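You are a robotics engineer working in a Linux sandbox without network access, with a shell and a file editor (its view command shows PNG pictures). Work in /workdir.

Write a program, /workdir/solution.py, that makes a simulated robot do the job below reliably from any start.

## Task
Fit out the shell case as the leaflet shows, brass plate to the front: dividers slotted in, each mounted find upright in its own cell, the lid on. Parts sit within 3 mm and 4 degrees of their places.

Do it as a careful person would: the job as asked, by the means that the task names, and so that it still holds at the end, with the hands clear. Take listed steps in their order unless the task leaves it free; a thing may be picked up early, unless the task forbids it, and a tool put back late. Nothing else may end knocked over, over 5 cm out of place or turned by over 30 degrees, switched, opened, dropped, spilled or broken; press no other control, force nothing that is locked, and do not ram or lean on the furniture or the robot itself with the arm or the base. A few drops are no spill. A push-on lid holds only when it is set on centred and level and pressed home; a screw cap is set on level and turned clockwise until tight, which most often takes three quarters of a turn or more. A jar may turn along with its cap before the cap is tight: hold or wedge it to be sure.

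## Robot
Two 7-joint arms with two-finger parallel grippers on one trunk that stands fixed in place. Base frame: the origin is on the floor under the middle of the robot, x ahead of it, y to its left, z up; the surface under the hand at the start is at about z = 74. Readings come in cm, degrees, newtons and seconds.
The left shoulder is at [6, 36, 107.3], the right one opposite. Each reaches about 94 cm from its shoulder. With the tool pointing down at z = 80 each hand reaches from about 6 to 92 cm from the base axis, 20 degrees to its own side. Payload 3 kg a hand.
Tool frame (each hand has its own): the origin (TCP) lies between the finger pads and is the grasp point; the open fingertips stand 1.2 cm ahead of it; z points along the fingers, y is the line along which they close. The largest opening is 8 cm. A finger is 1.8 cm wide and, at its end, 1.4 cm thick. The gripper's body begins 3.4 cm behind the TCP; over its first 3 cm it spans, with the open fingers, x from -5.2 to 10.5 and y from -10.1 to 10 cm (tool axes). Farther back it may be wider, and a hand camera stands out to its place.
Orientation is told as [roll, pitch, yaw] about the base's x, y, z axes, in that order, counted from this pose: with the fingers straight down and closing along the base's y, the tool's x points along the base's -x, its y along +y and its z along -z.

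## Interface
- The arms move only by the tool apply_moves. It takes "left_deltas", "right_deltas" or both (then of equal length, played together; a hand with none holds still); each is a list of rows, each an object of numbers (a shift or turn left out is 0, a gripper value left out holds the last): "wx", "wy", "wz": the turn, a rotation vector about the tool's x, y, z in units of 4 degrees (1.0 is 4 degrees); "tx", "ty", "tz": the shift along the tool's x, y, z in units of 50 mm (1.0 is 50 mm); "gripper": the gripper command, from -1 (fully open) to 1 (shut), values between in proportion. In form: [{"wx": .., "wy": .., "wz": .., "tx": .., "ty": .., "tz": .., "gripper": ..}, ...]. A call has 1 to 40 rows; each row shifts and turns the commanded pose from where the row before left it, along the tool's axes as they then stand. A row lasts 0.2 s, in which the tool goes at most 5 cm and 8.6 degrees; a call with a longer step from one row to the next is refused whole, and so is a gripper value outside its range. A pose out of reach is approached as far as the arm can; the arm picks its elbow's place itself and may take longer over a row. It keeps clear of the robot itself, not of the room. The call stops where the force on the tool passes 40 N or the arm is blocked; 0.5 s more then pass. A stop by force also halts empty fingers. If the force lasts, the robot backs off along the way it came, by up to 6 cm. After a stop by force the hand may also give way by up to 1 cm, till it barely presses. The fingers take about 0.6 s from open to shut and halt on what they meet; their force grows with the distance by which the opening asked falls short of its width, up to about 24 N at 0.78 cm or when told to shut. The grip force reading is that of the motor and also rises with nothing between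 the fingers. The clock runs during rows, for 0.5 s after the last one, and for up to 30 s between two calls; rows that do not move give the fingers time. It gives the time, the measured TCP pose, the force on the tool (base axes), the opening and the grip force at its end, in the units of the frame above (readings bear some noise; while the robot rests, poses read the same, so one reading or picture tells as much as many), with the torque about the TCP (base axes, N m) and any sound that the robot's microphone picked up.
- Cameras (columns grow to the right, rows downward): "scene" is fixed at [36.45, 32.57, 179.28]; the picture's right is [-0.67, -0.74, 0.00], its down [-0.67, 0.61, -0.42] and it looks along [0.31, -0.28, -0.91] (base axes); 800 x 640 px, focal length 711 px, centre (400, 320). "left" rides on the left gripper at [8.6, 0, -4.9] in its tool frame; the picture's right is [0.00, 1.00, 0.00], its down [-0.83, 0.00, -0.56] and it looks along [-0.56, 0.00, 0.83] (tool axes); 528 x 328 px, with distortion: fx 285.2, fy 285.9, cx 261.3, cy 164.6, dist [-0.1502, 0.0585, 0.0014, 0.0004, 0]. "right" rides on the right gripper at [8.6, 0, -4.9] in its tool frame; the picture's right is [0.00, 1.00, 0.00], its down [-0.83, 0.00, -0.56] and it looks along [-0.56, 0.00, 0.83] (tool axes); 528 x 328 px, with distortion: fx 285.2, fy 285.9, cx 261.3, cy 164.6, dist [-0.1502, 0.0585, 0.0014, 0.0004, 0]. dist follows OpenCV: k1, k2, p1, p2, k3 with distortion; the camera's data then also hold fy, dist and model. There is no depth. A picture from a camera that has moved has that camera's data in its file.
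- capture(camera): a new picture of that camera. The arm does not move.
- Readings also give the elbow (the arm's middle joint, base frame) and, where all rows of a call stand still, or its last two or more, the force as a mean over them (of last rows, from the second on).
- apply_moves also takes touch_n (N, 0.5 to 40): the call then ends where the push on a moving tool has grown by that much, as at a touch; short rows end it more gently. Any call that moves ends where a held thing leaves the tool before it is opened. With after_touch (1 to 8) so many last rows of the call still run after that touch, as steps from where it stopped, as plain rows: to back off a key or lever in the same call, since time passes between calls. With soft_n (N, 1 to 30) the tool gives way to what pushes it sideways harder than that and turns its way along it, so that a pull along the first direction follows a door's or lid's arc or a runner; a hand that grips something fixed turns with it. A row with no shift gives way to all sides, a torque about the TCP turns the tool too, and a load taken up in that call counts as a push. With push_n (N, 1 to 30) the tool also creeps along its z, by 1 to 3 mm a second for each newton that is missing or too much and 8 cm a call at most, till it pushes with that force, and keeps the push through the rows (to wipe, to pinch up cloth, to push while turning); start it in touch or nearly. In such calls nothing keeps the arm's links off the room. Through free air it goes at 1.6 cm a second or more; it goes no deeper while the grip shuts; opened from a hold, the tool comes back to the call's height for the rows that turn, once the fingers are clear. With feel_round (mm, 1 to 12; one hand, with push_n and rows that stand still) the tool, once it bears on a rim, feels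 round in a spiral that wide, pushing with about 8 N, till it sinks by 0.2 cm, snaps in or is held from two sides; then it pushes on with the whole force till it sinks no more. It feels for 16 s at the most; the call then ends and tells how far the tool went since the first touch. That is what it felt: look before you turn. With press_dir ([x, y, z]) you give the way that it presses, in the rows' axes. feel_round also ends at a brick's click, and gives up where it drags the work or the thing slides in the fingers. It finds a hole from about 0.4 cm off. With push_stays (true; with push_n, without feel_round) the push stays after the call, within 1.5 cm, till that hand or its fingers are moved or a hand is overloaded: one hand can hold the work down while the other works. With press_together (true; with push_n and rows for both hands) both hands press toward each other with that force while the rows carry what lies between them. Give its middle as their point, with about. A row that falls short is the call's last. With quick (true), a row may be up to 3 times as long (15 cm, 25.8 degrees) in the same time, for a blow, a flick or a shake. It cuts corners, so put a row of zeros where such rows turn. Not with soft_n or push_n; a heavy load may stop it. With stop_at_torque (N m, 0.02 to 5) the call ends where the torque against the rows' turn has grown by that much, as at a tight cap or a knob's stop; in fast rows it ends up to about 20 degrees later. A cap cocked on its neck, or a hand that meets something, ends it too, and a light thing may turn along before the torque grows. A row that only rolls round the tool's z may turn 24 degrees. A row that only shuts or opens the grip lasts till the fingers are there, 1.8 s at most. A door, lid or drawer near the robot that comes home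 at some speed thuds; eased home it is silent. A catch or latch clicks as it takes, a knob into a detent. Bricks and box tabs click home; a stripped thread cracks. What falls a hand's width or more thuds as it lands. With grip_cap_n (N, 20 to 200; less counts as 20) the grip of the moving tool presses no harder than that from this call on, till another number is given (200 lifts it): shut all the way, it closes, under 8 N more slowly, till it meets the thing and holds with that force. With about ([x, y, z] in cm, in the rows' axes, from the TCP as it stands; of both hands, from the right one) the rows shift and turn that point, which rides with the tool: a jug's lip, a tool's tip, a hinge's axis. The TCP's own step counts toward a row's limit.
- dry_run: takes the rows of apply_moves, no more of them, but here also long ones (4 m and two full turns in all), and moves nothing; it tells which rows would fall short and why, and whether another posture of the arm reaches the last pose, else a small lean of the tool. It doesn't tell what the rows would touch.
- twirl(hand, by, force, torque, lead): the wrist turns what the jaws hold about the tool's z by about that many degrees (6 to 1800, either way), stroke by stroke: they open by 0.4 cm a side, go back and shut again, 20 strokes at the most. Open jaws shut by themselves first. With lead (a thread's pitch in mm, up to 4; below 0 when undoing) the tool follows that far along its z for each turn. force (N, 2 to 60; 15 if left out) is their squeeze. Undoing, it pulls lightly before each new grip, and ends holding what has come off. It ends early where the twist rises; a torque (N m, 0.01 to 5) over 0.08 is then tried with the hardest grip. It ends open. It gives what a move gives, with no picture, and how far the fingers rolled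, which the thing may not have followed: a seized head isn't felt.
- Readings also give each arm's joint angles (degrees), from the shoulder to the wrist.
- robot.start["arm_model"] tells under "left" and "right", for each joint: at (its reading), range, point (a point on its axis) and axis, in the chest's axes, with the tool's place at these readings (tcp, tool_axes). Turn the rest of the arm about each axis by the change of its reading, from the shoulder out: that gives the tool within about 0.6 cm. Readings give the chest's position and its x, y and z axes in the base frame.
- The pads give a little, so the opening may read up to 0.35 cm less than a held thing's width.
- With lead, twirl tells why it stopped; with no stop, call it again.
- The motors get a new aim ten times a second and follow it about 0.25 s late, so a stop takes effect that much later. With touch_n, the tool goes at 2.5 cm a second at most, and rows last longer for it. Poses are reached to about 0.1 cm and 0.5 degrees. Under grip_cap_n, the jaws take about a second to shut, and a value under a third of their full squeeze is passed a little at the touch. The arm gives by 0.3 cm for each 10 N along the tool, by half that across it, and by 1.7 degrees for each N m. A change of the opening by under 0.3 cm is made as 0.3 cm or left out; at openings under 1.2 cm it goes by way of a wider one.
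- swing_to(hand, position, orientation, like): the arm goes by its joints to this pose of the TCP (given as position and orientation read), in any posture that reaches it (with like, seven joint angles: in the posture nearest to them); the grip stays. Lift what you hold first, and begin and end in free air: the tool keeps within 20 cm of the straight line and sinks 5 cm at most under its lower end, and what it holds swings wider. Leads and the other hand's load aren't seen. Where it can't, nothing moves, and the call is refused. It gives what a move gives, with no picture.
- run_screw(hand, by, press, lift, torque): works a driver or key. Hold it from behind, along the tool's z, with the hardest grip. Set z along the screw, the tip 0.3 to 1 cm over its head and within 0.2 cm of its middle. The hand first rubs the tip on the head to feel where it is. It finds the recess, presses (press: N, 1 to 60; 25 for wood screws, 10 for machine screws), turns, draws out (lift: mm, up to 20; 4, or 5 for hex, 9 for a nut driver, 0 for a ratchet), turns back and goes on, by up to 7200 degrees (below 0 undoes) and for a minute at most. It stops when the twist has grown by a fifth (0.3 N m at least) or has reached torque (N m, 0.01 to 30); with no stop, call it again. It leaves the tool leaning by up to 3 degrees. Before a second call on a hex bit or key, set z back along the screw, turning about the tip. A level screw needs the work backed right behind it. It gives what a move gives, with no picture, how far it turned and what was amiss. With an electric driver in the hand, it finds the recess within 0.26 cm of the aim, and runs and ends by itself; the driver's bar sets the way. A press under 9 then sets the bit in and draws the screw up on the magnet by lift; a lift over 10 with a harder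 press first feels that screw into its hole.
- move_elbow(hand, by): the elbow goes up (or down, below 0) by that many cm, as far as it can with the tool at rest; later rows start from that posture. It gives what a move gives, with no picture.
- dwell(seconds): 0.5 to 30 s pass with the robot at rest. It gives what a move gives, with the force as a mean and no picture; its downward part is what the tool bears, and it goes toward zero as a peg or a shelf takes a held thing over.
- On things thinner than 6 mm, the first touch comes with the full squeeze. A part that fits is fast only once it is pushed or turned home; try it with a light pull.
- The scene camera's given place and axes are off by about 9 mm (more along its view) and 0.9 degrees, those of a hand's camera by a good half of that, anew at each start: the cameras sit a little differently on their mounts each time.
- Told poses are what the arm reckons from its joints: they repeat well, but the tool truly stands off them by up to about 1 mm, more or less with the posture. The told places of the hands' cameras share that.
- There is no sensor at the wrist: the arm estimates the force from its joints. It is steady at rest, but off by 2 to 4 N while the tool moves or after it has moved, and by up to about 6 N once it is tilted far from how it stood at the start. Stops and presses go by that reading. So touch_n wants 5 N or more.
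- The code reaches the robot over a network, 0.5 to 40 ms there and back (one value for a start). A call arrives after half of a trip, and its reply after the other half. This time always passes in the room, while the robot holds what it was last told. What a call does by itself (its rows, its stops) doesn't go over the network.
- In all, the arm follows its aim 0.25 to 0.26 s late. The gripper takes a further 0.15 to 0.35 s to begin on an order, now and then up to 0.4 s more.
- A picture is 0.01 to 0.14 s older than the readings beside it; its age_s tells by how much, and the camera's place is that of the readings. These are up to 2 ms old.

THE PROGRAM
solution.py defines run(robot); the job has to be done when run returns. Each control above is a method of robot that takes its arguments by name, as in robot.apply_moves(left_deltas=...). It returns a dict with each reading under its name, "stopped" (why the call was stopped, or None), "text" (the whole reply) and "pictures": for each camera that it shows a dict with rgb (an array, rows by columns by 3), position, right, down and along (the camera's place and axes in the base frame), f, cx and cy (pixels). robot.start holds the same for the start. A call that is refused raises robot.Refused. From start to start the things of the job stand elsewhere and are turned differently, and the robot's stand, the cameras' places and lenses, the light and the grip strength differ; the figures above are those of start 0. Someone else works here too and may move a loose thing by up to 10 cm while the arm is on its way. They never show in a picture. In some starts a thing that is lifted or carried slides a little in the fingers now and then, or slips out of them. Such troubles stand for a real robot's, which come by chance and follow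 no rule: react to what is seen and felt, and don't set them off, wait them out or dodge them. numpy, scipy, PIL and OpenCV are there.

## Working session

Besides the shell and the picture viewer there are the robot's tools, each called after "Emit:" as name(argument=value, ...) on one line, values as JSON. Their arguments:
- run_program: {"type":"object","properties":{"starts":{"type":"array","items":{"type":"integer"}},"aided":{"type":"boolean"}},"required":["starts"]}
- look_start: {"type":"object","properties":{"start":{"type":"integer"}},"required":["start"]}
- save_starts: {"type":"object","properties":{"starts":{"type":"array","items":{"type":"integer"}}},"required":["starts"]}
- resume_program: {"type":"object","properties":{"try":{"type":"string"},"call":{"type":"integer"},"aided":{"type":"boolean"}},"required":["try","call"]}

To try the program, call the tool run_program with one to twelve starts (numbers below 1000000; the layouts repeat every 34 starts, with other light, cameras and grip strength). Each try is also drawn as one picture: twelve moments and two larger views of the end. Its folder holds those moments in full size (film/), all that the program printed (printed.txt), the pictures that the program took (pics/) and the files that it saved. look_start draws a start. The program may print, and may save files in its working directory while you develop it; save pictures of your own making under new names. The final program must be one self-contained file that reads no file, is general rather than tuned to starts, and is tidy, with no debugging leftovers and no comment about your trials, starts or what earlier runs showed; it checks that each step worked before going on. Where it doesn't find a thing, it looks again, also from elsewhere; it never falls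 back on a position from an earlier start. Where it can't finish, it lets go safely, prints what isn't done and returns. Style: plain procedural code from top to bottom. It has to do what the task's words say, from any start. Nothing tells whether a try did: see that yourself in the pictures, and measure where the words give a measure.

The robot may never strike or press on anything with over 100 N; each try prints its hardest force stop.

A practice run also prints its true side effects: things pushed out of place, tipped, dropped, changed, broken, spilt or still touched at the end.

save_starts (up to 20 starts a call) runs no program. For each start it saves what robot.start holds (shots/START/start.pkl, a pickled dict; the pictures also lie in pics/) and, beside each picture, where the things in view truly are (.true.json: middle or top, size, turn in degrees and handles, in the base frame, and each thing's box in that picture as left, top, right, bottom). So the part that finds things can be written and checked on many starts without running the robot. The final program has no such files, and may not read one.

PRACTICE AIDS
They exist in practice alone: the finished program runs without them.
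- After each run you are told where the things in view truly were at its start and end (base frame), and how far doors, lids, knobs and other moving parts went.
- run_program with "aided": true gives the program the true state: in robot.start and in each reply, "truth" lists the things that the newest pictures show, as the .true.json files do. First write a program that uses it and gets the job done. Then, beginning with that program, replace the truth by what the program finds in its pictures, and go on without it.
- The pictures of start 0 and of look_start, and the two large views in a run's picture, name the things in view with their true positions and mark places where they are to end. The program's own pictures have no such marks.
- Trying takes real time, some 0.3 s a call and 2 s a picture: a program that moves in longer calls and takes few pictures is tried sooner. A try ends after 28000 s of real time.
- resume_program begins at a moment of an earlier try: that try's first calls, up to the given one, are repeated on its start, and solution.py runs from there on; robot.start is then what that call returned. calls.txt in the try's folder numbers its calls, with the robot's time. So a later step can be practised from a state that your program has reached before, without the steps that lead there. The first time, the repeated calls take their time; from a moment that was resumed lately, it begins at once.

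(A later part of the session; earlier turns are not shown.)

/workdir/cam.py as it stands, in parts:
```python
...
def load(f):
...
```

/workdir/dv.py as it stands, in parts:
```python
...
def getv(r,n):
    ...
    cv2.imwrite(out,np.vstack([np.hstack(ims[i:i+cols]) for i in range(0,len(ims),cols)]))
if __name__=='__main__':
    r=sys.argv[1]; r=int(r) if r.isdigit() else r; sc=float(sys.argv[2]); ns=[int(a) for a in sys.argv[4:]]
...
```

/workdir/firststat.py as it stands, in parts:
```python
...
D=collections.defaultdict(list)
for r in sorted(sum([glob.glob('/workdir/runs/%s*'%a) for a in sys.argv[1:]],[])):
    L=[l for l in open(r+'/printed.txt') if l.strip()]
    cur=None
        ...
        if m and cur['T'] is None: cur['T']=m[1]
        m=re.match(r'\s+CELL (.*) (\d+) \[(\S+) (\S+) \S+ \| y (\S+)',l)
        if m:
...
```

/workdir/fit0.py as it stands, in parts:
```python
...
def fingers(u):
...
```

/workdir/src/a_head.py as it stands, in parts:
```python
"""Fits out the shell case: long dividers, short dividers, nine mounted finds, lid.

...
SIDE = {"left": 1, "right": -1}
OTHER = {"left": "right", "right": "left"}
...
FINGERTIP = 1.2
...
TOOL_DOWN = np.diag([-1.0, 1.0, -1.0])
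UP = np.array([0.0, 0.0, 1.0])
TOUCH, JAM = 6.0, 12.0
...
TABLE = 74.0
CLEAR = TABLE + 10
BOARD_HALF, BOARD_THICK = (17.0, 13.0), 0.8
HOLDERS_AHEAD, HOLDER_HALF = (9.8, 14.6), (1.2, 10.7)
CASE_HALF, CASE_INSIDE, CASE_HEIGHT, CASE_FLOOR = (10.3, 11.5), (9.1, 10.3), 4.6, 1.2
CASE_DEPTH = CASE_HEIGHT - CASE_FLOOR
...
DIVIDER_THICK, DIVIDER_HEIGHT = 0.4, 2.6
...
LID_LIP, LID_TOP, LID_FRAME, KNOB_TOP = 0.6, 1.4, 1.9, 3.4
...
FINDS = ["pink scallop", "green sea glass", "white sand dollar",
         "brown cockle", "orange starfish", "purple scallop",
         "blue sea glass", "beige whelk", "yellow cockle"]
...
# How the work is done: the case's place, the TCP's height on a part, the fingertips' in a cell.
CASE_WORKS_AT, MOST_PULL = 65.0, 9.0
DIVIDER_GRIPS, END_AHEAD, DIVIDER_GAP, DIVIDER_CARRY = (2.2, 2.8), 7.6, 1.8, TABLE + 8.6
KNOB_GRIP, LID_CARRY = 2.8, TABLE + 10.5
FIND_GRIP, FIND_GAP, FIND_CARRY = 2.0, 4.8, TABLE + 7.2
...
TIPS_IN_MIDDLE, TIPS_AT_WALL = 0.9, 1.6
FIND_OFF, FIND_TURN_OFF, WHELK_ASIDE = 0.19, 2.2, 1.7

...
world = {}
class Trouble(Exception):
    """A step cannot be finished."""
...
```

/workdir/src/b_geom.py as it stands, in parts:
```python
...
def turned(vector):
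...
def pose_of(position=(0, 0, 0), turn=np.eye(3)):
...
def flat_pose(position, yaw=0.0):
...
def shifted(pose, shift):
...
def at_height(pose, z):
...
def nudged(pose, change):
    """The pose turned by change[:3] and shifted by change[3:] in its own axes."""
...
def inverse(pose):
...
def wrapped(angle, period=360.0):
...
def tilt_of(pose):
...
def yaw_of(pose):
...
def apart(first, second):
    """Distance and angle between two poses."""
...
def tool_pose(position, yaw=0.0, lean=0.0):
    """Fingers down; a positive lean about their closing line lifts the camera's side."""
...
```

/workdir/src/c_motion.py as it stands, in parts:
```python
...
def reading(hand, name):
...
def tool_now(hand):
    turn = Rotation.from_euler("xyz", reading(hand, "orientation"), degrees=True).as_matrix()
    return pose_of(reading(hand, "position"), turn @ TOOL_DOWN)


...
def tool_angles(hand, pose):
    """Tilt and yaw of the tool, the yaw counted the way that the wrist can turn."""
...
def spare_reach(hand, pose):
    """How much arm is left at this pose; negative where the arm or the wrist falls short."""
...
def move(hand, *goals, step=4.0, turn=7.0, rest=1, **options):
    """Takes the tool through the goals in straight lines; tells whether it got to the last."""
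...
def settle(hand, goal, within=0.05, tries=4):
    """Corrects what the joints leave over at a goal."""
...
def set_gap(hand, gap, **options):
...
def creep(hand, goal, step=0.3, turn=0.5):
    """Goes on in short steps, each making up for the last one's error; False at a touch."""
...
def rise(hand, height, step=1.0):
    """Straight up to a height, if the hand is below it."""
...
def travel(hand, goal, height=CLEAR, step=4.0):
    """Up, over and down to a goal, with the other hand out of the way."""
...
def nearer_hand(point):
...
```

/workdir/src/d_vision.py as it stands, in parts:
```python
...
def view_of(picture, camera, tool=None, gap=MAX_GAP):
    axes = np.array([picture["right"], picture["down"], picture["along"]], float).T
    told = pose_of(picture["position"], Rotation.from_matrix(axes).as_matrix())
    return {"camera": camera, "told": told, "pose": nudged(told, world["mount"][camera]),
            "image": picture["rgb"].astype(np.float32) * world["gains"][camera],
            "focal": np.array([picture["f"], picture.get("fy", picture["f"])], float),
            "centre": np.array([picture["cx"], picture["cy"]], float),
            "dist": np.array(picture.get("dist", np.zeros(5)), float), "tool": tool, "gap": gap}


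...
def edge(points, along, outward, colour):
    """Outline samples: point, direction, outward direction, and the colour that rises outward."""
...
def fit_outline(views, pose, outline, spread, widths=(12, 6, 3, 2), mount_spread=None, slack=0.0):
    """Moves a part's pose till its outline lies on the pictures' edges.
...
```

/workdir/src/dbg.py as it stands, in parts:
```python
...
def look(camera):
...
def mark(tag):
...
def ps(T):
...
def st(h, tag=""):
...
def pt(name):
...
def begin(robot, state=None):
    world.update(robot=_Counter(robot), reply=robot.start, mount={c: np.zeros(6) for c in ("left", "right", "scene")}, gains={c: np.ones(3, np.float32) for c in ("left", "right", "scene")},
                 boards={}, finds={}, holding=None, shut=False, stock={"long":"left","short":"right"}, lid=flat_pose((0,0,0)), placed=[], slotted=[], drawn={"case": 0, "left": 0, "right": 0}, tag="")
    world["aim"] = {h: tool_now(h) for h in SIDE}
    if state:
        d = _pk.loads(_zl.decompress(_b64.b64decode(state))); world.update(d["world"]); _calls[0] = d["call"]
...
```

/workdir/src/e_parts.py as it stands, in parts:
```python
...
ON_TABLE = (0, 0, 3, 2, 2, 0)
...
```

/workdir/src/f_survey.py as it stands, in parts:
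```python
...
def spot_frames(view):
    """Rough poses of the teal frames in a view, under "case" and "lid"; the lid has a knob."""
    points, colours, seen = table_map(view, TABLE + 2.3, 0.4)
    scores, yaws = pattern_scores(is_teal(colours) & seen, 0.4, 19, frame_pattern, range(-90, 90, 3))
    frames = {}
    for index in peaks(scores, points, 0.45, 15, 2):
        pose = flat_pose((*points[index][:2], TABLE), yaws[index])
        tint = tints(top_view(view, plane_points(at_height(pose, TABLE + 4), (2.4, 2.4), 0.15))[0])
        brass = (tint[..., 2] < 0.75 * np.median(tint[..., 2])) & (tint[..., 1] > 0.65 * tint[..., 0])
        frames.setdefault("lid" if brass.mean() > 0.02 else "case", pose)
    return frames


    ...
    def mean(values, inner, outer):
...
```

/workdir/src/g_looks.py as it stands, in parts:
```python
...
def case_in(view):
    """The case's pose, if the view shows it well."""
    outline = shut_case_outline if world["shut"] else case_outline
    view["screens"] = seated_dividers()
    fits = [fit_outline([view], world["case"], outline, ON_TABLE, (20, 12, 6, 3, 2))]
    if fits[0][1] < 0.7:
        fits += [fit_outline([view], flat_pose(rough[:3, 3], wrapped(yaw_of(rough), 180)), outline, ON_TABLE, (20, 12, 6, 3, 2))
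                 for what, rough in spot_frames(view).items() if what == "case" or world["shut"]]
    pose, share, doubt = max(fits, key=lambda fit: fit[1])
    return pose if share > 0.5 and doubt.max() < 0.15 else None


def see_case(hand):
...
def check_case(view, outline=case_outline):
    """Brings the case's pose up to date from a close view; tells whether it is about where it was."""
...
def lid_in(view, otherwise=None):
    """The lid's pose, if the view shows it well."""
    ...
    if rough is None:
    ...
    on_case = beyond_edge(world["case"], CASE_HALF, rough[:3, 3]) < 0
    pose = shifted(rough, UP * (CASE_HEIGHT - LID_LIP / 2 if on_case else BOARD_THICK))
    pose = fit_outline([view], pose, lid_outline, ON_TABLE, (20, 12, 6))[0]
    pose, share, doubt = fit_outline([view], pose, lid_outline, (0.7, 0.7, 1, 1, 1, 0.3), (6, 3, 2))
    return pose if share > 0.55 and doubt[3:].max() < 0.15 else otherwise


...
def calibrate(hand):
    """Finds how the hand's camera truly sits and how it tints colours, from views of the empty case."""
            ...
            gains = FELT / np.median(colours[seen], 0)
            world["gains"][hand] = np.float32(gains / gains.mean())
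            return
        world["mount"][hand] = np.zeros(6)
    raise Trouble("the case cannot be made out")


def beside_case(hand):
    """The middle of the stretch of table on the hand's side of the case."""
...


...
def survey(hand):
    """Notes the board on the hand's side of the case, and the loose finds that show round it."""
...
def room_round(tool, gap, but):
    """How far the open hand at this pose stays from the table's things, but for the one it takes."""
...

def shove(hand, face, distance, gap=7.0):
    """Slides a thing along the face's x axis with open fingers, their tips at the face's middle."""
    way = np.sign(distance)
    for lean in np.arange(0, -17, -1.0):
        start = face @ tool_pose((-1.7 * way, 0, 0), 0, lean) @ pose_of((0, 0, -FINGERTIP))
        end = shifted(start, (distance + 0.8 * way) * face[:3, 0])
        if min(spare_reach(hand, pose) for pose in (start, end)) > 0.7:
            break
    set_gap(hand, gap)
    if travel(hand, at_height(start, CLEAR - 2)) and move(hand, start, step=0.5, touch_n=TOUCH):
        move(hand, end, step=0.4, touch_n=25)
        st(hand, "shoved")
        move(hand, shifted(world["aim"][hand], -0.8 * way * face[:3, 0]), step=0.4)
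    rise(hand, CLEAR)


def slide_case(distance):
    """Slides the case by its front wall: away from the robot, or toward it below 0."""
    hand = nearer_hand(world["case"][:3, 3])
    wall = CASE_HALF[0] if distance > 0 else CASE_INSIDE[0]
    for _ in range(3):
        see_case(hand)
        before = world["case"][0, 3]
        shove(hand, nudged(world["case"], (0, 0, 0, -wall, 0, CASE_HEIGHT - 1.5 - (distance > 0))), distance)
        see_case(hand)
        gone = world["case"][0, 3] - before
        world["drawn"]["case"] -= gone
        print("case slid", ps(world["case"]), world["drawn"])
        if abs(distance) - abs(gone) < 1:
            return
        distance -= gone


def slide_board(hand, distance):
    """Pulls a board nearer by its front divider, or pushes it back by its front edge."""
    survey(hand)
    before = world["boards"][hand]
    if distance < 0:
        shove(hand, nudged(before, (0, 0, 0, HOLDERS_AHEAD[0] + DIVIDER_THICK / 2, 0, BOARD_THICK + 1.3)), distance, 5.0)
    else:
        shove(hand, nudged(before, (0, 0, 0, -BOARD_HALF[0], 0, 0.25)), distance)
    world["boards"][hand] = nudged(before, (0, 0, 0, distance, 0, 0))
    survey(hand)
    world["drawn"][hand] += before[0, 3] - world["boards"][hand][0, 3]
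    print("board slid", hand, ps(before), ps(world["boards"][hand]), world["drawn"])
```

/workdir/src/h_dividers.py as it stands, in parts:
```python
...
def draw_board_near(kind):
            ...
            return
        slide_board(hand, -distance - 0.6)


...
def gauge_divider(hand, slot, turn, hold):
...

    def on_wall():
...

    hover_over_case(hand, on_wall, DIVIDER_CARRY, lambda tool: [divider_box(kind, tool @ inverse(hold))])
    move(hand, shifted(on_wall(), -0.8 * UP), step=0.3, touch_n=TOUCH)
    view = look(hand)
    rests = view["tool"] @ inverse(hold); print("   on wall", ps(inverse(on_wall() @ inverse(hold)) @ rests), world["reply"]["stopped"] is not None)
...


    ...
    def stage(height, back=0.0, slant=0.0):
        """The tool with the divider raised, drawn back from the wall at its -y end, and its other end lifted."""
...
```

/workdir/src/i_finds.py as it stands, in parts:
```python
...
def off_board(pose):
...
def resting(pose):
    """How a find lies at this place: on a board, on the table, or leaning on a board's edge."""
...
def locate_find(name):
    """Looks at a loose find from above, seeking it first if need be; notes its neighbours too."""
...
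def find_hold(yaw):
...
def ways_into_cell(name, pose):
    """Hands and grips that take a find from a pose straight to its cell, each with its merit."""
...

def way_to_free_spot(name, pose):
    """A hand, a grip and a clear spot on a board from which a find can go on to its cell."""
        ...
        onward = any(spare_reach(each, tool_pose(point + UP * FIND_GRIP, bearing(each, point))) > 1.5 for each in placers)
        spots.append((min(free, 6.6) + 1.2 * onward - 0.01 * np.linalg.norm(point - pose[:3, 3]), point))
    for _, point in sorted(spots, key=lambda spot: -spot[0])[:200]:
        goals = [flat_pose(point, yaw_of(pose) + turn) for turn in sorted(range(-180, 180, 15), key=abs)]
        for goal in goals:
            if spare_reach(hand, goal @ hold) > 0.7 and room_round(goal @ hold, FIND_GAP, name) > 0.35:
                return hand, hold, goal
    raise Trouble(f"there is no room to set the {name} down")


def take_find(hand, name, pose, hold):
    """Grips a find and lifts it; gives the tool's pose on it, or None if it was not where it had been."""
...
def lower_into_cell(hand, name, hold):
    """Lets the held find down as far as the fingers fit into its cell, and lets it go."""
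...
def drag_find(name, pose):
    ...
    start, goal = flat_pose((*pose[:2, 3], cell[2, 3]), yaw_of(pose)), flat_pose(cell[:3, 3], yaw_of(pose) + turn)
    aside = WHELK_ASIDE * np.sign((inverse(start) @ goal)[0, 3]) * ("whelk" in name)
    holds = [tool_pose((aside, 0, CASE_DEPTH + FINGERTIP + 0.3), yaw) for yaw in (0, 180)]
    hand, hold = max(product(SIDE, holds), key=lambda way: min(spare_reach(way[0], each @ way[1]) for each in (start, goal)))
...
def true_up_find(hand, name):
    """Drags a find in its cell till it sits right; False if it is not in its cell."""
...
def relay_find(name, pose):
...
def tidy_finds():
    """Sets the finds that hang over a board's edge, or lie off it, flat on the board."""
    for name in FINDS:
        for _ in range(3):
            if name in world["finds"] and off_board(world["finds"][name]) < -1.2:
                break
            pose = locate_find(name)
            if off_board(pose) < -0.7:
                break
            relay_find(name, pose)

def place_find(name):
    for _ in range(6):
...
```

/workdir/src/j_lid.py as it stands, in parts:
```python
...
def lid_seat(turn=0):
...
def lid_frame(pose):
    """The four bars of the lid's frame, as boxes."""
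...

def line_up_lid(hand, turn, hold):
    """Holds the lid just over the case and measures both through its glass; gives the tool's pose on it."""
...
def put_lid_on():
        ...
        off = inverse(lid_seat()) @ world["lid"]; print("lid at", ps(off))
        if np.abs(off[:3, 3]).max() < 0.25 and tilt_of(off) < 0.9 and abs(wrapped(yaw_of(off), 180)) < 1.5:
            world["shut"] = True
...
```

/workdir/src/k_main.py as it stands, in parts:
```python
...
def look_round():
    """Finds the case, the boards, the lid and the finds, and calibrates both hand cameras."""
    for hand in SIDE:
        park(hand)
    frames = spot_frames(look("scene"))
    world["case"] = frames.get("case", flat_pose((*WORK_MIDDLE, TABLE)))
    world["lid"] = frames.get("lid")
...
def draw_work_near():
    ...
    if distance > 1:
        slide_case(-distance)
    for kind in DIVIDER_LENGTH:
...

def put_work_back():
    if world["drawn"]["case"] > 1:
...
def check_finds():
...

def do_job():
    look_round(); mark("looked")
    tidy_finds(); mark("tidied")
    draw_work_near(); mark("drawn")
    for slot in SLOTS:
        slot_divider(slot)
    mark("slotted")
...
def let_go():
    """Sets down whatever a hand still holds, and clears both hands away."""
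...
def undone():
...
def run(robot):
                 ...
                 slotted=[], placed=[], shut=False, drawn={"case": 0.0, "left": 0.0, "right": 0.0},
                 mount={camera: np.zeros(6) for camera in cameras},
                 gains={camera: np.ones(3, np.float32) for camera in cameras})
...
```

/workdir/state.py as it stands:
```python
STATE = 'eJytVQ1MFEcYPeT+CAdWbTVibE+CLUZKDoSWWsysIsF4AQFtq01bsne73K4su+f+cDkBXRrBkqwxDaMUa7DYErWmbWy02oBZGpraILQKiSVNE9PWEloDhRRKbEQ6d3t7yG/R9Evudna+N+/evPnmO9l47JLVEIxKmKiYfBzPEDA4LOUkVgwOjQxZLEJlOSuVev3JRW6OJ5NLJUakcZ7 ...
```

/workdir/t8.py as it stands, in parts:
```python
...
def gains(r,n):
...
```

```bash
cd /workdir; cat > chk.py <<'E'
"""errors of the finds by truth: chk.py RUNGLOB.."""
import pickle,glob,sys,re,numpy as np
from dv import FINDS,wrapped
def errors(T):
    D=[t for t in T if 'divider' in t['name'] and abs(t['foot_top_z'][0]-75.2)<0.1]; C=[t for t in T if t['name']=='shell case']
    cen=np.mean([t['centre'][:2] for t in (D if len(D)==4 else [])+C],0)
    yaws=[wrapped(t['yaw'],90) for t in D+C]; yaw=np.mean(yaws)
    R=np.array([[np.cos(np.radians(yaw)),-np.sin(np.radians(yaw))],[np.sin(np.radians(yaw)),np.cos(np.radians(yaw))]])
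    out={}
    for t in T:
        n=t['name'].replace('mounted ','')
        if n in FINDS:
            r,c=divmod(FINDS.index(n),3)
            e=R.T@(np.array(t['centre'][:2])-cen)-((1-r)*6.2,(1-c)*7)
            out[n]=(*e,wrapped(t['yaw']+90-yaw,72 if 'star' in n or 'dollar' in n else 360))
    return out,yaw
if __name__=='__main__':
  for r in sorted(sum([glob.glob('/workdir/runs/%s*'%a) for a in sys.argv[1:]],[])):
    try: A,ya=errors(pickle.load(open(r+'/m_checked.pkl','rb'))['world']['truth']); B,yb=errors(pickle.load(open(r+'/m_end.pkl','rb'))['world']['truth'])
    except Exception as e: print(r,'-',e); continue
    M={}
    for l in open(r+'/printed.txt'):
        m=re.match(r'\s+CELL (.*) (\d+) \[(\S+) (\S+) \S+ \| y (\S+)',l)
        if m: M[m[1]]=tuple(map(float,m.groups()[2:]))
    print('==',r,ya,yb)
    for n in FINDS: print('  %-18s'%n,*['%5.2f %5.2f %5.1f |'%(X[n]) if n in X else ' '*17+' |' for X in (M,A,B)])
E
python3 chk.py 036_start3 036_start7 036_start4 035_start2
```

```text
== /workdir/runs/035_start2 0.0 -0.25
  pink scallop        0.02 -0.04   0.5 |  0.00  0.00   0.0 | -0.01  0.13   1.2 |
  green sea glass     0.02 -0.08   1.2 |  0.00 -0.10   1.0 |  0.03 -0.07   0.2 |
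  white sand dollar  -0.12 -0.00  -1.0 | -0.10 -0.00   0.0 | -0.24 -0.07  -0.8 |
  brown cockle       -0.06  0.02  -0.3 |  0.00  0.00  -1.0 | -0.11  0.10  -0.8 |
  orange starfish    -0.08  0.01  -0.3 |  0.00  0.10  -1.0 |  0.02  0.10  -0.8 |
  purple scallop      0.07  0.01  -1.3 |  0.10 -0.00  -1.0 | -0.04 -0.00  -1.8 |
  blue sea glass     -0.15  0.04  -1.6 | -0.10  0.10  -2.0 | -0.21  0.07  -1.8 |
  beige whelk        -0.16  0.05  -0.1 | -0.20  0.10  -1.0 | -0.08  0.17  -0.8 |
  yellow cockle      -0.02  0.03   0.9 |  0.00 -0.00   1.0 | -0.04  0.07   0.2 |
== /workdir/runs/036_start3 0.8 0.8
  pink scallop       -0.07  0.05   0.1 | -0.04 -0.01   0.2 | -0.14  0.14   1.2 |
  green sea glass    -0.01  0.13   0.3 |  0.06  0.09  -0.8 |  0.06  0.03  -0.8 |
  white sand dollar  -0.09 -0.03  -2.0 | -0.14 -0.11  -0.8 | -0.24 -0.16  -0.8 |
  brown cockle       -0.17  0.05  -0.5 | -0.14 -0.02  -0.8 | -0.24  0.02  -0.8 |
  orange starfish     0.01  0.09   0.5 |  0.06  0.08  -0.8 |  0.06  0.02  -0.8 |
  purple scallop      0.00 -0.05   0.1 | -0.04 -0.02  -0.8 | -0.14 -0.08  -1.8 |
  blue sea glass     -0.05 -0.07   1.9 |  0.06 -0.03   1.2 | -0.04 -0.09   2.2 |
  beige whelk        -0.17  0.06   0.3 | -0.14  0.17   0.2 | -0.14  0.11   0.2 |
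  yellow cockle      -0.03 -0.00  -0.4 | -0.04 -0.03   0.2 | -0.14  0.01  -0.8 |
== /workdir/runs/036_start4 -1.0 -1.0
  pink scallop       -0.01 -0.05  -0.3 | -0.12 -0.03   0.0 | -0.20  0.06   0.0 |
  green sea glass     0.01  0.18   0.2 | -0.00  0.17   0.0 |  0.02  0.16   0.0 |
  white sand dollar  -0.02 -0.02   1.5 |  0.02 -0.03   0.0 | -0.15 -0.05   0.0 |
  brown cockle        0.05 -0.04  -0.2 | -0.02 -0.04   0.0 | -0.10 -0.05   1.0 |
  orange starfish     0.03  0.04   1.0 |  0.00 -0.04  -1.0 |  0.13 -0.05  -1.0 |
  purple scallop      0.04  0.13   0.5 |  0.12  0.16   1.0 | -0.06  0.15   0.0 |
  blue sea glass      0.04 -0.01  -1.0 | -0.02 -0.05  -1.0 |  0.00 -0.06  -1.0 |
  beige whelk        -0.10  0.08  -1.4 | -0.10  0.15   0.0 |  0.02  0.14   0.0 |
  yellow cockle      -0.02  0.08  -0.6 |  0.02  0.05   0.0 | -0.06  0.14  -1.0 |
== /workdir/runs/036_start7 0.0 0.0
  pink scallop       -0.15  0.11  -1.3 | -0.20  0.12  -1.0 | -0.13  0.10  -1.0 |
  green sea glass    -0.00 -0.03   0.3 | -0.00 -0.08   0.0 |  0.07 -0.10   0.0 |
  white sand dollar  -0.17  0.05  -0.0 | -0.20  0.02   0.0 | -0.13 -0.10  -1.0 |
  brown cockle       -0.05 -0.09  -0.6 | -0.10 -0.18  -1.0 | -0.03 -0.10  -1.0 |
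  orange starfish    -0.10 -0.00   0.2 | -0.10  0.02  -1.0 | -0.03  0.00  -1.0 |
  purple scallop     -0.13 -0.13  -0.2 | -0.20 -0.18   0.0 | -0.13 -0.10  -1.0 |
  blue sea glass      0.07 -0.10  -1.6 | -0.00 -0.18  -2.0 |  0.07 -0.10  -2.0 |
  beige whelk         0.06 -0.04   0.1 | -0.00 -0.08   1.0 |  0.17  0.00   1.0 |
  yellow cockle      -0.17  0.01   0.2 | -0.20  0.02   0.0 | -0.23  0.10  -1.0 |
```

```bash
cd /workdir; python3 - <<'E'
import pickle,glob,numpy as np
from chk import *
np.set_printoptions(precision=2,suppress=True,linewidth=150)
for r in ['035_start1','035_start2','035_start30','036_start3','036_start4','036_start7']:
    print(r)
    for m in ('checked','shut','end'):
        T=pickle.load(open('runs/%s/m_%s.pkl'%(r,m),'rb'))['world']['truth']
        try:
            A,y=errors(T)
            print('  %-8s'%m,np.array([A[n][0] if n in A else np.nan for n in FINDS]),np.array([A[n][1] if n in A else np.nan for n in FINDS]),y,[t['centre'] for t in T if t['name']=='shell case'])
        except Exception as e: print(e)
E
```

```text
035_start1
  checked  [-0.1   0.    0.1   0.01  0.   -0.01 -0.1   0.1  -0.  ] [ 0.15 -0.05  0.05 -0.02 -0.02  0.08  0.11  0.01 -0.1 ] -1.6 [[70.2, 4.9, 76.3]]
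  shut     [-0.09  0.    0.1   0.01  0.   -0.01 -0.1   0.1  -0.  ] [ 0.05 -0.05  0.05 -0.12 -0.02  0.08  0.11  0.01 -0.1 ] -1.6 [[70.2, 4.9, 76.3]]
  end      [-0.19 -0.07 -0.06 -0.09  0.03 -0.06 -0.19  0.12 -0.16] [ 0.19 -0.01 -0.02 -0.1  -0.1  -0.01  0.01 -0.09 -0.1 ] -1.75 []
035_start2
  checked  [ 0.   0.  -0.1  0.   0.   0.1 -0.1 -0.2  0. ] [ 0.  -0.1 -0.   0.   0.1 -0.   0.1  0.1 -0. ] 0.0 [[64.6, 14.8, 76.3]]
  shut     [ 0.   0.  -0.1  0.   0.   0.1 -0.1 -0.2  0. ] [ 0.  -0.1 -0.   0.   0.1 -0.   0.1  0.1 -0. ] 0.0 [[64.6, 14.8, 76.3]]
  end      [-0.01  0.03 -0.24 -0.11  0.02 -0.04 -0.21 -0.08 -0.04] [ 0.13 -0.07 -0.07  0.1   0.1  -0.    0.07  0.17  0.07] -0.25 []
035_start30
  checked  [-0.1  0.   0.  -0.1  0.  -0.1 -0.   0.1 -0. ] [-0.04 -0.04 -0.04 -0.24 -0.14  0.06 -0.14 -0.14 -0.04] 0.0 [[65.2, 14.4, 76.3]]
  shut     [-0.1 -0.1  0.  -0.1  0.  -0.1 -0.   0.1 -0. ] [-0.06  0.04 -0.06 -0.26 -0.16  0.14 -0.16 -0.06 -0.06] 0.0 [[65.2, 14.4, 76.3]]
  end      [-0.1  0.  -0.1 -0.1  0.1 -0.1  0.   0.2 -0.1] [ 0.   0.  -0.2 -0.2 -0.1  0.  -0.2 -0.1 -0.1] 0.0 []
036_start3
  checked  [-0.04  0.06 -0.14 -0.14  0.06 -0.04  0.06 -0.14 -0.04] [-0.01  0.09 -0.11 -0.02  0.08 -0.02 -0.03  0.17 -0.03] 0.8 [[65.4, -5.1, 76.3]]
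  shut     [-0.02  0.08 -0.12 -0.12  0.08 -0.02  0.08 -0.12 -0.02] [-0.01  0.09 -0.11  0.08  0.08 -0.02 -0.03  0.17 -0.03] 0.8 [[65.3, -5.1, 76.3]]
  end      [-0.14  0.06 -0.24 -0.24  0.06 -0.14 -0.04 -0.14 -0.14] [ 0.14  0.03 -0.16  0.02  0.02 -0.08 -0.09  0.11  0.01] 0.8 [[74.4, -5.0, 76.3]]
036_start4
  checked  [-0.12 -0.    0.02 -0.02  0.    0.12 -0.02 -0.1   0.02] [-0.03  0.17 -0.03 -0.04 -0.04  0.16 -0.05  0.15  0.05] -1.0 [[65.3, 4.0, 76.3]]
  shut     [-0.12 -0.    0.02 -0.02  0.    0.12 -0.02 -0.1   0.02] [-0.03  0.17  0.07 -0.04 -0.04  0.16 -0.05  0.15  0.05] -1.0 [[65.3, 4.0, 76.3]]
  end      [-0.2   0.02 -0.15 -0.1   0.13 -0.06  0.    0.02 -0.06] [ 0.06  0.16 -0.05 -0.05 -0.05  0.15 -0.06  0.14  0.14] -1.0 []
036_start7
  checked  [-0.2 -0.  -0.2 -0.1 -0.1 -0.2 -0.  -0.  -0.2] [ 0.12 -0.08  0.02 -0.18  0.02 -0.18 -0.18 -0.08  0.02] 0.0 [[64.9, 4.8, 76.3]]
  shut     [-0.2 -0.  -0.2 -0.1 -0.1 -0.2 -0.  -0.  -0.2] [ 0.12 -0.08  0.02 -0.18  0.02 -0.08 -0.18 -0.08  0.02] 0.0 [[64.9, 4.8, 76.3]]
  end      [-0.13  0.07 -0.13 -0.03 -0.03 -0.13  0.07  0.17 -0.23] [ 0.1 -0.1 -0.1 -0.1  0.  -0.1 -0.1  0.   0.1] 0.0 []
```

```bash
cd /workdir
python3 - <<'E'
import re
def sub(f,a,b,n=1):
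    s=open('src/'+f).read(); assert a in s,(f,a); open('src/'+f,'w').write(s.replace(a,b,n))
# skew
sub('c_motion.py','return pose_of(reading(hand, "position"), turn @ TOOL_DOWN)','return world["skew"][hand] @ pose_of(reading(hand, "position"), turn @ TOOL_DOWN)')
sub('d_vision.py','told = pose_of(picture["position"]','told = world["skew"][camera] @ pose_of(picture["position"]')
sub('k_main.py','''    for hand in SIDE:
        calibrate(hand)
        survey(hand)
''','''    match_arms({hand: calibrate(hand) for hand in SIDE})
    for hand in SIDE:
        survey(hand)
''')
sub('k_main.py','''mount={camera: np.zeros(6) for camera in cameras},''','''mount={camera: np.zeros(6) for camera in cameras}, skew={camera: np.eye(4) for camera in cameras},''')
sub('g_looks.py','''            world["gains"][hand] = np.float32(gains / gains.mean())
            return
''','''            world["gains"][hand] = np.float32(gains / gains.mean())
            return world["case"]
''')
sub('g_looks.py','''def beside_case(hand):''','''def match_arms(cases):
    """Makes both arms reckon alike, from where each of them has seen the case."""
    if np.less(apart(*cases.values()), (0.8, 1.2)).all():
        world["case"] = flat_pose(np.mean([case[:3, 3] for case in cases.values()], 0),
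                                  np.mean([yaw_of(case) for case in cases.values()]))
        for hand, case in cases.items():
            world["skew"][hand] = world["case"] @ inverse(case)
            world["aim"][hand] = world["skew"][hand] @ world["aim"][hand]


def beside_case(hand):''')
sub('dbg.py','gains={c: np.ones(3, np.float32) for c in ("left", "right", "scene")},','gains={c: np.ones(3, np.float32) for c in ("left", "right", "scene")}, skew={c: np.eye(4) for c in ("left", "right", "scene")},')
# 90 degree ambiguity
sub('f_survey.py','pose = flat_pose((*points[index][:2], TABLE), yaws[index])\n        tint','pose = flat_pose((*points[index][:2], TABLE), wrapped(yaws[index], 90))\n        tint')
sub('f_survey.py','''"""Rough poses of the teal frames in a view, under "case" and "lid"; the lid has a knob."""''','''"""Rough poses, but for quarter turns, of the teal frames in a view: "case", and "lid" with its knob."""''')
sub('g_looks.py','''fit_outline([view], flat_pose(rough[:3, 3], wrapped(yaw_of(rough), 180)), outline, ON_TABLE''','''fit_outline([view], rough, outline, ON_TABLE''')
sub('g_looks.py','''    pose = shifted(rough, UP * (CASE_HEIGHT - LID_LIP / 2 if on_case else BOARD_THICK))
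    pose = fit_outline([view], pose, lid_outline, ON_TABLE, (20, 12, 6))[0]
    pose, share, doubt = fit_outline([view], pose, lid_outline, (0.7, 0.7, 1, 1, 1, 0.3), (6, 3, 2))
''','''    guesses = [rough @ flat_pose(UP * (CASE_HEIGHT - LID_LIP / 2 if on_case else BOARD_THICK), turn) for turn in (0, 90)]
    fits = [fit_outline([view], fit_outline([view], guess, lid_outline, ON_TABLE, (20, 12, 6))[0],
                        lid_outline, (0.7, 0.7, 1, 1, 1, 0.3), (6, 3, 2)) for guess in guesses]
    pose, share, doubt = max(fits, key=lambda fit: fit[1])
''')
E
sed -i 's/    world.clear(); world.update(d\[.world.\])/    world.clear(); world.update(skew={c:np.eye(4) for c in ("left","right","scene")}); world.update(d["world"])/' dv.py; grep -n "world.clear" dv.py
python3 - <<'E'
from dv import *
r='/workdir/runs/036_start5'
for n in (101,102,103,105,108):
    v=getv(r,n)
    hold=tool_pose(UP*KNOB_GRIP,48)
    for dz in (0,0.5,1.0,1.5):
        for yaw in (48,):
            held,share,d=fit_outline([v], v["tool"]@inverse(shifted(hold,UP*dz)), lid_outline,(1,1,2,0.3,0.3,0.3),(24,12,6,3,2))
            print(n,dz,ps(hold@inverse(v['tool'])@held),round(share,2),d)
E
```

```text
14:    world.clear(); world.update(skew={c:np.eye(4) for c in ("left","right","scene")}); world.update(d["world"])
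101 0 [0.21 0.64 -0.61 | y 0.29 t 0.30 -1.27] 0.61 [0.16 0.15 0.1  0.01 0.02 0.01]
101 0.5 [0.05 -0.02 -1.26 | y 0.25 t 0.42 0.14] 0.92 [0.14 0.14 0.09 0.01 0.01 0.01]
101 1.0 [0.05 -0.02 -1.26 | y 0.25 t 0.43 0.13] 0.92 [0.14 0.14 0.09 0.01 0.01 0.01]
101 1.5 [0.05 -0.02 -1.27 | y 0.25 t 0.44 0.13] 0.92 [0.14 0.14 0.09 0.01 0.01 0.01]
102 0 [0.16 0.57 -0.61 | y 0.59 t 0.10 -1.14] 0.59 [0.16 0.15 0.1  0.01 0.02 0.01]
102 0.5 [0.12 -0.09 -0.91 | y -0.25 t 3.20 0.50] 0.6 [0.22 0.22 0.12 0.01 0.02 0.01]
102 1.0 [0.02 -0.09 -1.26 | y 0.54 t 0.23 0.22] 0.93 [0.13 0.13 0.09 0.01 0.01 0.01]
102 1.5 [0.02 -0.09 -1.26 | y 0.54 t 0.24 0.22] 0.92 [0.13 0.13 0.09 0.01 0.01 0.01]
103 0 [0.19 0.61 -0.60 | y 0.87 t -0.44 -1.34] 0.61 [0.17 0.15 0.1  0.01 0.02 0.01]
103 0.5 [0.14 -0.10 -0.90 | y 0.01 t 2.72 0.32] 0.61 [0.23 0.22 0.12 0.01 0.02 0.01]
103 1.0 [0.05 -0.07 -1.24 | y 0.84 t -0.36 0.04] 0.92 [0.14 0.14 0.09 0.01 0.02 0.01]
103 1.5 [0.05 -0.08 -1.24 | y 0.84 t -0.36 0.03] 0.92 [0.14 0.14 0.09 0.01 0.02 0.01]
105 0 [0.14 0.54 -0.61 | y 0.97 t -1.28 -0.56] 0.59 [0.16 0.14 0.1  0.01 0.02 0.01]
105 0.5 [0.09 -0.13 -0.89 | y 0.10 t 1.87 0.80] 0.61 [0.21 0.19 0.12 0.01 0.02 0.01]
105 1.0 [-0.00 -0.11 -1.23 | y 0.94 t -1.26 0.77] 0.93 [0.13 0.13 0.09 0.01 0.02 0.01]
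105 1.5 [-0.00 -0.11 -1.23 | y 0.94 t -1.25 0.76] 0.93 [0.13 0.13 0.09 0.01 0.02 0.01]
108 0 [-0.05 0.00 0.05 | y 0.41 t 0.07 0.05] 1.0 [0.21 0.22 0.19 0.02 0.02 0.01]
108 0.5 [-0.05 0.00 0.05 | y 0.40 t 0.08 0.04] 1.0 [0.21 0.23 0.19 0.02 0.02 0.01]
108 1.0 [-0.57 -0.54 -1.19 | y 0.42 t -0.09 0.08] 0.6 [0.19 0.22 0.17 0.01 0.01 0.01]
108 1.5 [-0.05 0.01 -1.47 | y 0.42 t -0.02 0.14] 0.64 [0.18 0.21 0.11 0.01 0.01 0.01]
```

```bash
cd /workdir; cat > ed.py <<'E'
def sub(f,a,b,n=1):
    s=open('/workdir/src/'+f).read(); assert a in s,(f,a); open('/workdir/src/'+f,'w').write(s.replace(a,b,n))
def func(f,name,new):
    """replace a top-level function"""
    import re
    s=open('/workdir/src/'+f).read()
    m=re.search(r'^def %s\(.*?(?=^\n\n\S|\Z)'%name,s,re.S|re.M); assert m,(f,name)
    open('/workdir/src/'+f,'w').write(s[:m.start()]+new.strip('\n')+'\n'+s[m.end():])
E
python3 - <<'E'
from ed import *
func('j_lid.py','line_up_lid','''
def lid_in_hand(view, hold):
    """The pose of the held lid, which may have slid down in the fingers."""
    fits = [fit_outline([view], view["tool"] @ inverse(shifted(hold, UP * slid)), lid_outline,
                        (1, 1, 2, 0.3, 0.3, 0.3), (24, 12, 6, 3, 2)) for slid in (0, -0.5, -1, 0.5, 1, 1.5)]
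    held, share, _ = max(fits, key=lambda fit: fit[1])
    print("   held", view["n"], ps(hold @ inverse(view["tool"]) @ held), round(share, 2), _); pt("glazed")
    return held


def line_up_lid(hand, turn, hold):
    """Holds the lid just over the case and measures both through its glass; gives the tool's pose on it."""
    for _ in range(3):
        travel(hand, at_height(lid_seat(turn) @ hold, LID_CARRY), LID_CARRY, step=2)
        hold = inverse(lid_in_hand(look(hand), hold)) @ tool_now(hand)
        move(hand, shifted(lid_seat(turn), UP * (LID_LIP + 0.7)) @ hold, step=0.4, touch_n=TOUCH)
        view = look(hand)
        held = lid_in_hand(view, hold)
        hold, view["screens"] = inverse(held) @ view["tool"], lid_frame(held)
        if check_case(view, grid_outline):
            break
        see_case(OTHER[hand])
    return hold
''')
sub('j_lid.py','if np.abs(off[:3, 3]).max() < 0.25 and tilt_of(off) < 0.9 and abs(wrapped(yaw_of(off), 180)) < 1.5:','if np.all(np.abs(off[:3, 3]) < (0.5, 0.5, 0.2)) and tilt_of(off) < 0.7 and abs(wrapped(yaw_of(off), 180)) < 2:')
sub('a_head.py','KNOB_GRIP, LID_CARRY = 2.8, TABLE + 10.5','KNOB_GRIP, LID_CARRY = 2.8, TABLE + 10')
sub('a_head.py','CASE_WORKS_AT, MOST_PULL = 65.0, 9.0','CASE_WORKS_AT, MOST_PULL, MAY_STAY = 65.0, 9.0, 4.0')
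sub('a_head.py','FIND_OFF, FIND_TURN_OFF, WHELK_ASIDE = 0.19, 2.2, 1.7','FIND_OFF, FIND_TURN_OFF, BESIDE_WHELK = 0.2, 2.6, (1.75, 1.2)')
# finds
sub('i_finds.py','''        spots.append((min(free, 6.6) + 1.2 * onward - 0.01''','''        spots.append((min(free, 6.6) + 2 * (onward and free > 4.8) - 0.01''')
sub('i_finds.py','''        goals = [flat_pose(point, yaw_of(pose) + turn) for turn in sorted(range(-180, 180, 15), key=abs)]
        for goal in goals:
            if spare_reach(hand, goal @ hold) > 0.7 and room_round(goal @ hold, FIND_GAP, name) > 0.35:
                return hand, hold, goal
''','''        goals = [flat_pose(point, yaw_of(pose) + turn) for turn in sorted(range(-180, 180, 15), key=abs)]
        goals = [goal for goal in goals if spare_reach(hand, goal @ hold) > 0.7 and room_round(goal @ hold, FIND_GAP, name) > 0.35]
        if goals:
            return hand, hold, max(goals, key=lambda goal: min(ease_into_cell(name, goal), 0.5))
''')
sub('i_finds.py','''def way_to_free_spot(''','''def ease_into_cell(name, pose):
    """The merit of the best way from a pose to the find's cell; below 0 if there is none."""
    ways = ways_into_cell(name, pose) if tilt_of(pose) < 1 and abs(off_board(pose)) > 0.5 else []
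    return ways[0][0] if ways else -1.0


def way_to_free_spot(''')
func('i_finds.py','place_find','''
def place_find(name, may_wait=False):
    """Puts a find into its cell; one that has to be set down and gripped anew may wait for more room."""
    for _ in range(8):
        pose = locate_find(name)
        if ease_into_cell(name, pose) < (0.3 if may_wait else 0.1):
            if may_wait:
                return
            relay_find(name, pose)
            continue
        merit, hand, start, hold = ways_into_cell(name, pose)[0]
        print("place", name, hand, "merit %.2f" % merit, "yaw %.0f" % yaw_of(hold @ pose_of((0, 0, 0), TOOL_DOWN)))
        try:
            hold = take_find(hand, name, start, hold)
            if hold is None:
                continue
            del world["finds"][name]
            lower_into_cell(hand, name, hold)
        except Slipped:
            world["finds"][name] = resting(pose_of(world["slipped_at"]))
            continue
        if true_up_find(hand, name):
            world["placed"].append(name)
            return
    raise Trouble(f"the {name} is not in its cell")


def place_finds():
    for may_wait, name in product((True, True, False), FINDS):
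        if name not in world["placed"]:
            place_find(name, may_wait)
''')
sub('i_finds.py','''    aside = WHELK_ASIDE * np.sign((inverse(start) @ goal)[0, 3]) * ("whelk" in name)
    holds = [tool_pose((aside, 0, CASE_DEPTH + FINGERTIP + 0.3), yaw) for yaw in (0, 180)]''','''    aside = "whelk" in name
    place = np.multiply(BESIDE_WHELK, (np.sign((inverse(start) @ goal)[0, 3]), 1)) * aside
    holds = [tool_pose((*place, CASE_DEPTH + FINGERTIP + 0.3), yaw) for yaw in (0, 180)]''')
# gentle gauge
sub('h_dividers.py','''    move(hand, shifted(on_wall(), -0.8 * UP), step=0.3, touch_n=TOUCH)
''','''    if move(hand, shifted(on_wall(), 0.3 * UP), step=0.3, touch_n=TOUCH):
        move(hand, shifted(on_wall(), -0.8 * UP), step=0.1, touch_n=TOUCH)
''')
# shoving
func('g_looks.py','shove','''
def shove(hand, face, distance, gap=7.0):
    """Slides a thing along the face's x axis with open fingers, their tips at the face's middle; tells how far."""
    way = np.sign(distance) * face[:3, 0]
    for lean in np.arange(0, -17, -1.0):
        start = shifted(face @ tool_pose((0, 0, 0), 0, lean) @ pose_of((0, 0, -FINGERTIP)), -1.7 * way)
        end = shifted(start, (abs(distance) + 0.8) * way)
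        if min(spare_reach(hand, pose) for pose in (start, end)) > 0.7:
            break
    set_gap(hand, gap)
    gone = 0.0
    if (travel(hand, at_height(start, CLEAR - 2)) and move(hand, shifted(start, UP), step=0.5, touch_n=TOUCH)
            and creep(hand, start, step=0.5)):
        move(hand, shifted(world["aim"][hand], (end - start)[:3, 3]), step=SLIDE_STEP, touch_n=25)
        st(hand, "shoved")
        gone = max((tool_now(hand) - start)[:3, 3] @ way - 0.8, 0)
        move(hand, shifted(world["aim"][hand], -0.8 * way), step=0.4)
    rise(hand, CLEAR)
    return np.sign(distance) * gone
''')
func('g_looks.py','slide_case','''
def slide_case(distance):
    """Slides the case by its front wall: away from the robot, or toward it below 0."""
    hand = nearer_hand(world["case"][:3, 3])
    wall = CASE_HALF[0] if distance > 0 else CASE_INSIDE[0]
    for _ in range(3):
        see_case(hand)
        before = world["case"]
        face = nudged(before, (0, 0, 0, -wall, 0, CASE_HEIGHT - 1.5 - (distance > 0)))
        world["case"] = nudged(before, (0, 0, 0, shove(hand, face, distance), 0, 0))
        see_case(hand)
        gone = (world["case"] - before)[0, 3]
        world["drawn"]["case"] -= gone
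        print("case slid", ps(world["case"]), world["drawn"])
        if abs(distance) - abs(gone) < 0.5:
            return
        distance -= gone
''')
func('g_looks.py','slide_board','''
def slide_board(hand, distance):
    """Pulls a board nearer by its front divider, or pushes it back by its front edge."""
    survey(hand)
    before = world["boards"][hand]
    if distance < 0:
        gone = shove(hand, nudged(before, (0, 0, 0, HOLDERS_AHEAD[0] + DIVIDER_THICK / 2, 0, BOARD_THICK + 1.3)), distance, 5.0)
    else:
        gone = shove(hand, nudged(before, (0, 0, 0, -BOARD_HALF[0], 0, 0.35)), distance)
    world["boards"][hand] = nudged(before, (0, 0, 0, gone, 0, 0))
    survey(hand)
    world["drawn"][hand] += before[0, 3] - world["boards"][hand][0, 3]
    print("board slid", hand, ps(before), ps(world["boards"][hand]), world["drawn"])
''')
sub('a_head.py','DIVIDER_GRIPS, END','SLIDE_STEP = 0.4\nDIVIDER_GRIPS, END')
func('k_main.py','put_work_back','''
def put_case_back():
    if world["drawn"]["case"] > MAY_STAY + 0.3:
        slide_case(world["drawn"]["case"] - MAY_STAY + 0.2)


def put_work_back():
    put_case_back()
    for hand in [*SIDE] * 3:
        if world["drawn"][hand] > MAY_STAY / 2:
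            slide_board(hand, world["drawn"][hand])
''')
sub('k_main.py','''    for name in FINDS:
        place_find(name)
    mark("placed")
    check_finds(); mark("checked")
    put_lid_on(); mark("shut")
    put_work_back()
''','''    place_finds(); mark("placed")
    put_case_back()
    check_finds(); mark("checked")
    put_lid_on(); mark("shut")
''')
sub('k_main.py','''    try:
        do_job()
    except (Trouble, robot.Refused) as trouble:
        print(f"Stopped: {trouble}. Not fitted: {', '.join(undone()) or 'nothing'}.")
    let_go()
''','''    for stage in (do_job, put_work_back):
        try:
            stage()
        except (Trouble, robot.Refused) as trouble:
            print(f"Stopped: {trouble}. Not fitted: {', '.join(undone()) or 'nothing'}.")
        let_go()
''')
E
cat > e18.py <<'E'
def run(robot):
  try:
    begin(robot, STATE)
    def at(name):
        return locate_find(name)
    name="pink scallop"
    # set it on a free spot first
    pose=at(name); print(ps(pose))
    hand="right"
    for cap,bias in ((200,0),(20,0),(20,0.2),(200,0.2)):
      for rel in (38,-38,33,43,-142,142):
        hold=find_hold(rel)
        # free choice of the absolute yaw: keep the hand's yaw reachable
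        if spare_reach(hand,pose@hold)<0.7 or room_round(pose@hold,FIND_GAP,name)<0.1:
            print("skip",rel); continue
        u=turned(UP*rel)[:,1]; u=u*(-np.sign(u[0]))
        set_gap(hand,FIND_GAP)
        travel(hand,pose@pose_of(UP*3)@hold)
        view=look(hand)
        seen,share,_=fit_outline([view], pose, mount_outline, (0, 0, 0, 0.3, 0.3, 0), (14, 8, 4, 3))
        g=seen@pose_of(bias*u)@hold
        move(hand,shifted(g,UP*2.5),g,step=0.5,touch_n=TOUCH); settle(hand,g)
        gap=set_gap(hand,0,grip_cap_n=cap)
        y0=tool_angles(hand,tool_now(hand))[1]
        rise(hand,77.8); world["robot"].dwell(seconds=8); gap2=reading(hand,"finger_gap")
        move(hand,shifted(g,-0.1*UP),step=0.2,touch_n=TOUCH)
        y1=tool_angles(hand,tool_now(hand))[1]
        f=reading(hand,"grasp_force")
        set_gap(hand,FIND_GAP); rise(hand,CLEAR)
        new=at(name)
        print("RES cap",cap,"bias",bias,"rel",rel,"gap",gap,gap2,f,"turn %.1f"%wrapped(yaw_of(new)-yaw_of(pose)-(y1-y0)),"hover",(inverse(pose)@seen)[:2,3],"shift",(inverse(pose)@new)[:2,3])
        pose=new
  except Exception:
    import traceback; traceback.print_exc(file=__import__("sys").stdout)
  print("\n"*2500)
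E
python3 mkstate.py 036_start9 slotted; ./mk.sh state.py e18.py; python3 dv.py /workdir/runs/036_start9 1.3 2 49 50 51 55
```

```text
036_start9 call 325
```

View /workdir/v/a.png

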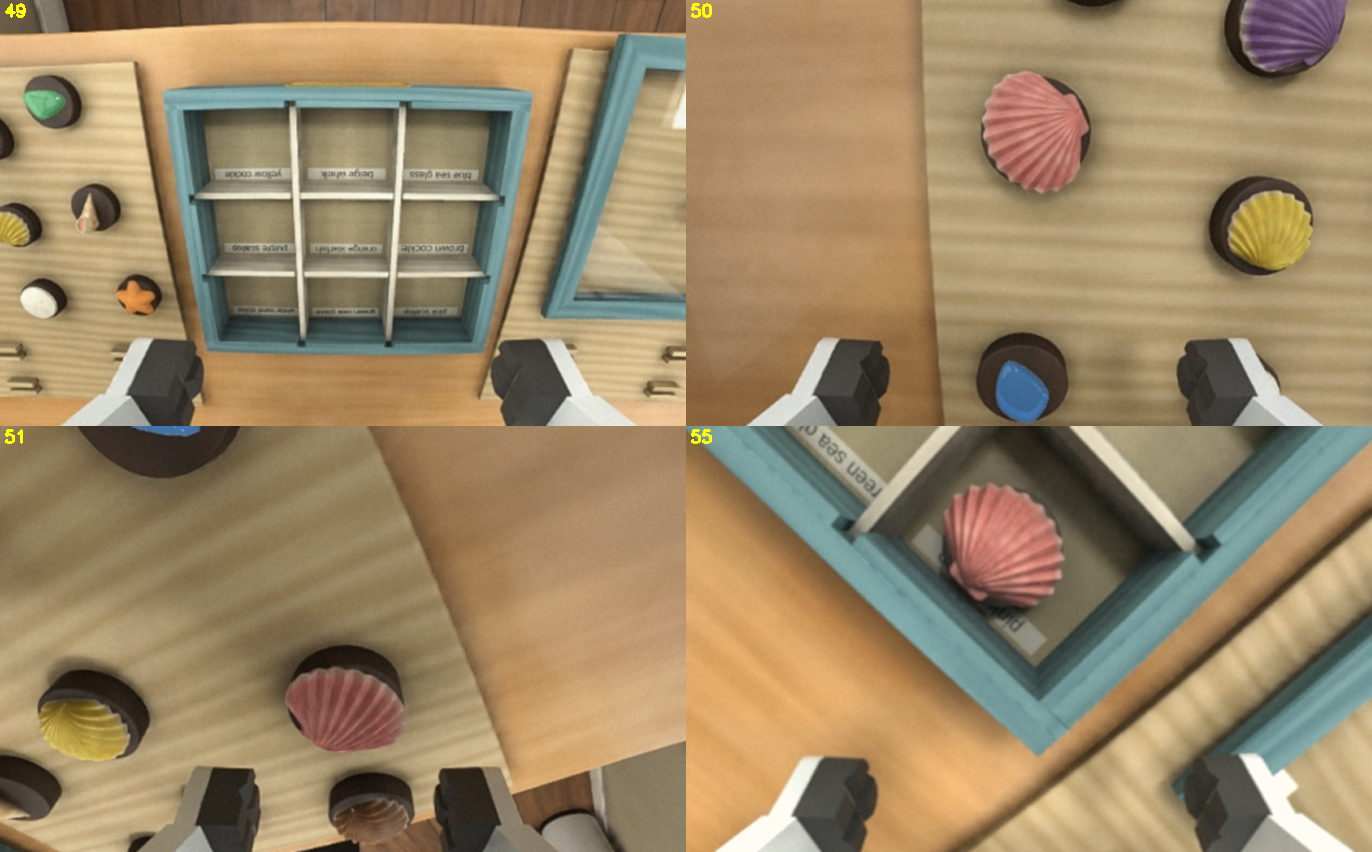

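Emit:
resume_program(try="036_start9", call=325, aided=true)

```text
start 9: the program ran to its end; ended at 1092 s after 302 calls; force stops 0; side effects: none; picture: runs/037_start9/film.png
truly, at the start (base frame, cm): long divider middle [81.7, 27.1, 76.1], turned -93.0 degrees; short divider middle [82.6, -28.5, 76.1], turned -90.0 degrees; long divider middle [86.5, 26.8, 76.1], turned -93.0 degrees; short divider middle [87.4, -28.5, 76.1], turned -90.0 degrees; mounted pink scallop middle [64.9, -37.3, 75.8], turned 24.0 degrees; mounted green sea glass middle [54.6, -21.9, 75.3], turned -104.0 degrees; mounted white sand dollar middle [75.8, -28.5, 75.7], turned -90.0 degrees; mounted brown cockle middle [58.5, -35.3, 75.9], turned -80.0 degrees; mounted orange starfish middle [75.1, -18.7, 75.8], turned -54.0 degrees; mounted purple scallop middle [60.8, -28.5, 75.8], turned -44.0 degrees; mounted blue sea glass middle [74.9, -37.8, 75.6], turned -169.0 degrees; mounted beige whelk middle [66.7, -20.6, 76.1], turned -6.0 degrees; mounted yellow cockle middle [68.3, -28.5, 75.9], turned -113.0 degrees; glazed case lid middle [65.3, 27.9, 76.5], turned 178.0 degrees; shell case middle [73.8, -0.5, 76.3], turned -90.0 degrees; mounted shell board middle [72.8, -28.5, 74.8], turned -90.0 degrees
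truly, at the end (base frame, cm): long divider middle [68.4, -0.3, 76.5], turned -90.0 degrees; short divider middle [65.3, 3.2, 76.5], turned 0.0 degrees; long divider middle [62.2, -0.3, 76.5], turned -90.0 degrees; short divider middle [65.3, -3.8, 76.5], turned 0.0 degrees; mounted pink scallop middle [64.9, -42.2, 75.7], turned 17.0 degrees; mounted green sea glass middle [55.6, -22.0, 75.6], turned -104.0 degrees; mounted white sand dollar middle [73.1, -28.5, 75.7], turned -90.0 degrees; mounted brown cockle middle [55.8, -35.3, 75.9], turned -80.0 degrees; mounted orange starfish middle [72.4, -18.7, 75.8], turned -54.0 degrees; mounted purple scallop middle [58.0, -28.5, 75.8], turned -44.0 degrees; mounted blue sea glass middle [72.2, -37.8, 75.6], turned -169.0 degrees; mounted beige whelk middle [64.0, -20.6, 76.1], turned -6.0 degrees; mounted yellow cockle middle [65.6, -28.5, 75.9], turned -113.0 degrees; glazed case lid middle [63.0, 28.0, 76.5], turned 178.0 degrees; mounted shell board middle [70.1, -28.5, 74.8], turned -90.0 degrees; shell case middle [65.3, -0.3, 76.3], turned -90.0 degrees
```

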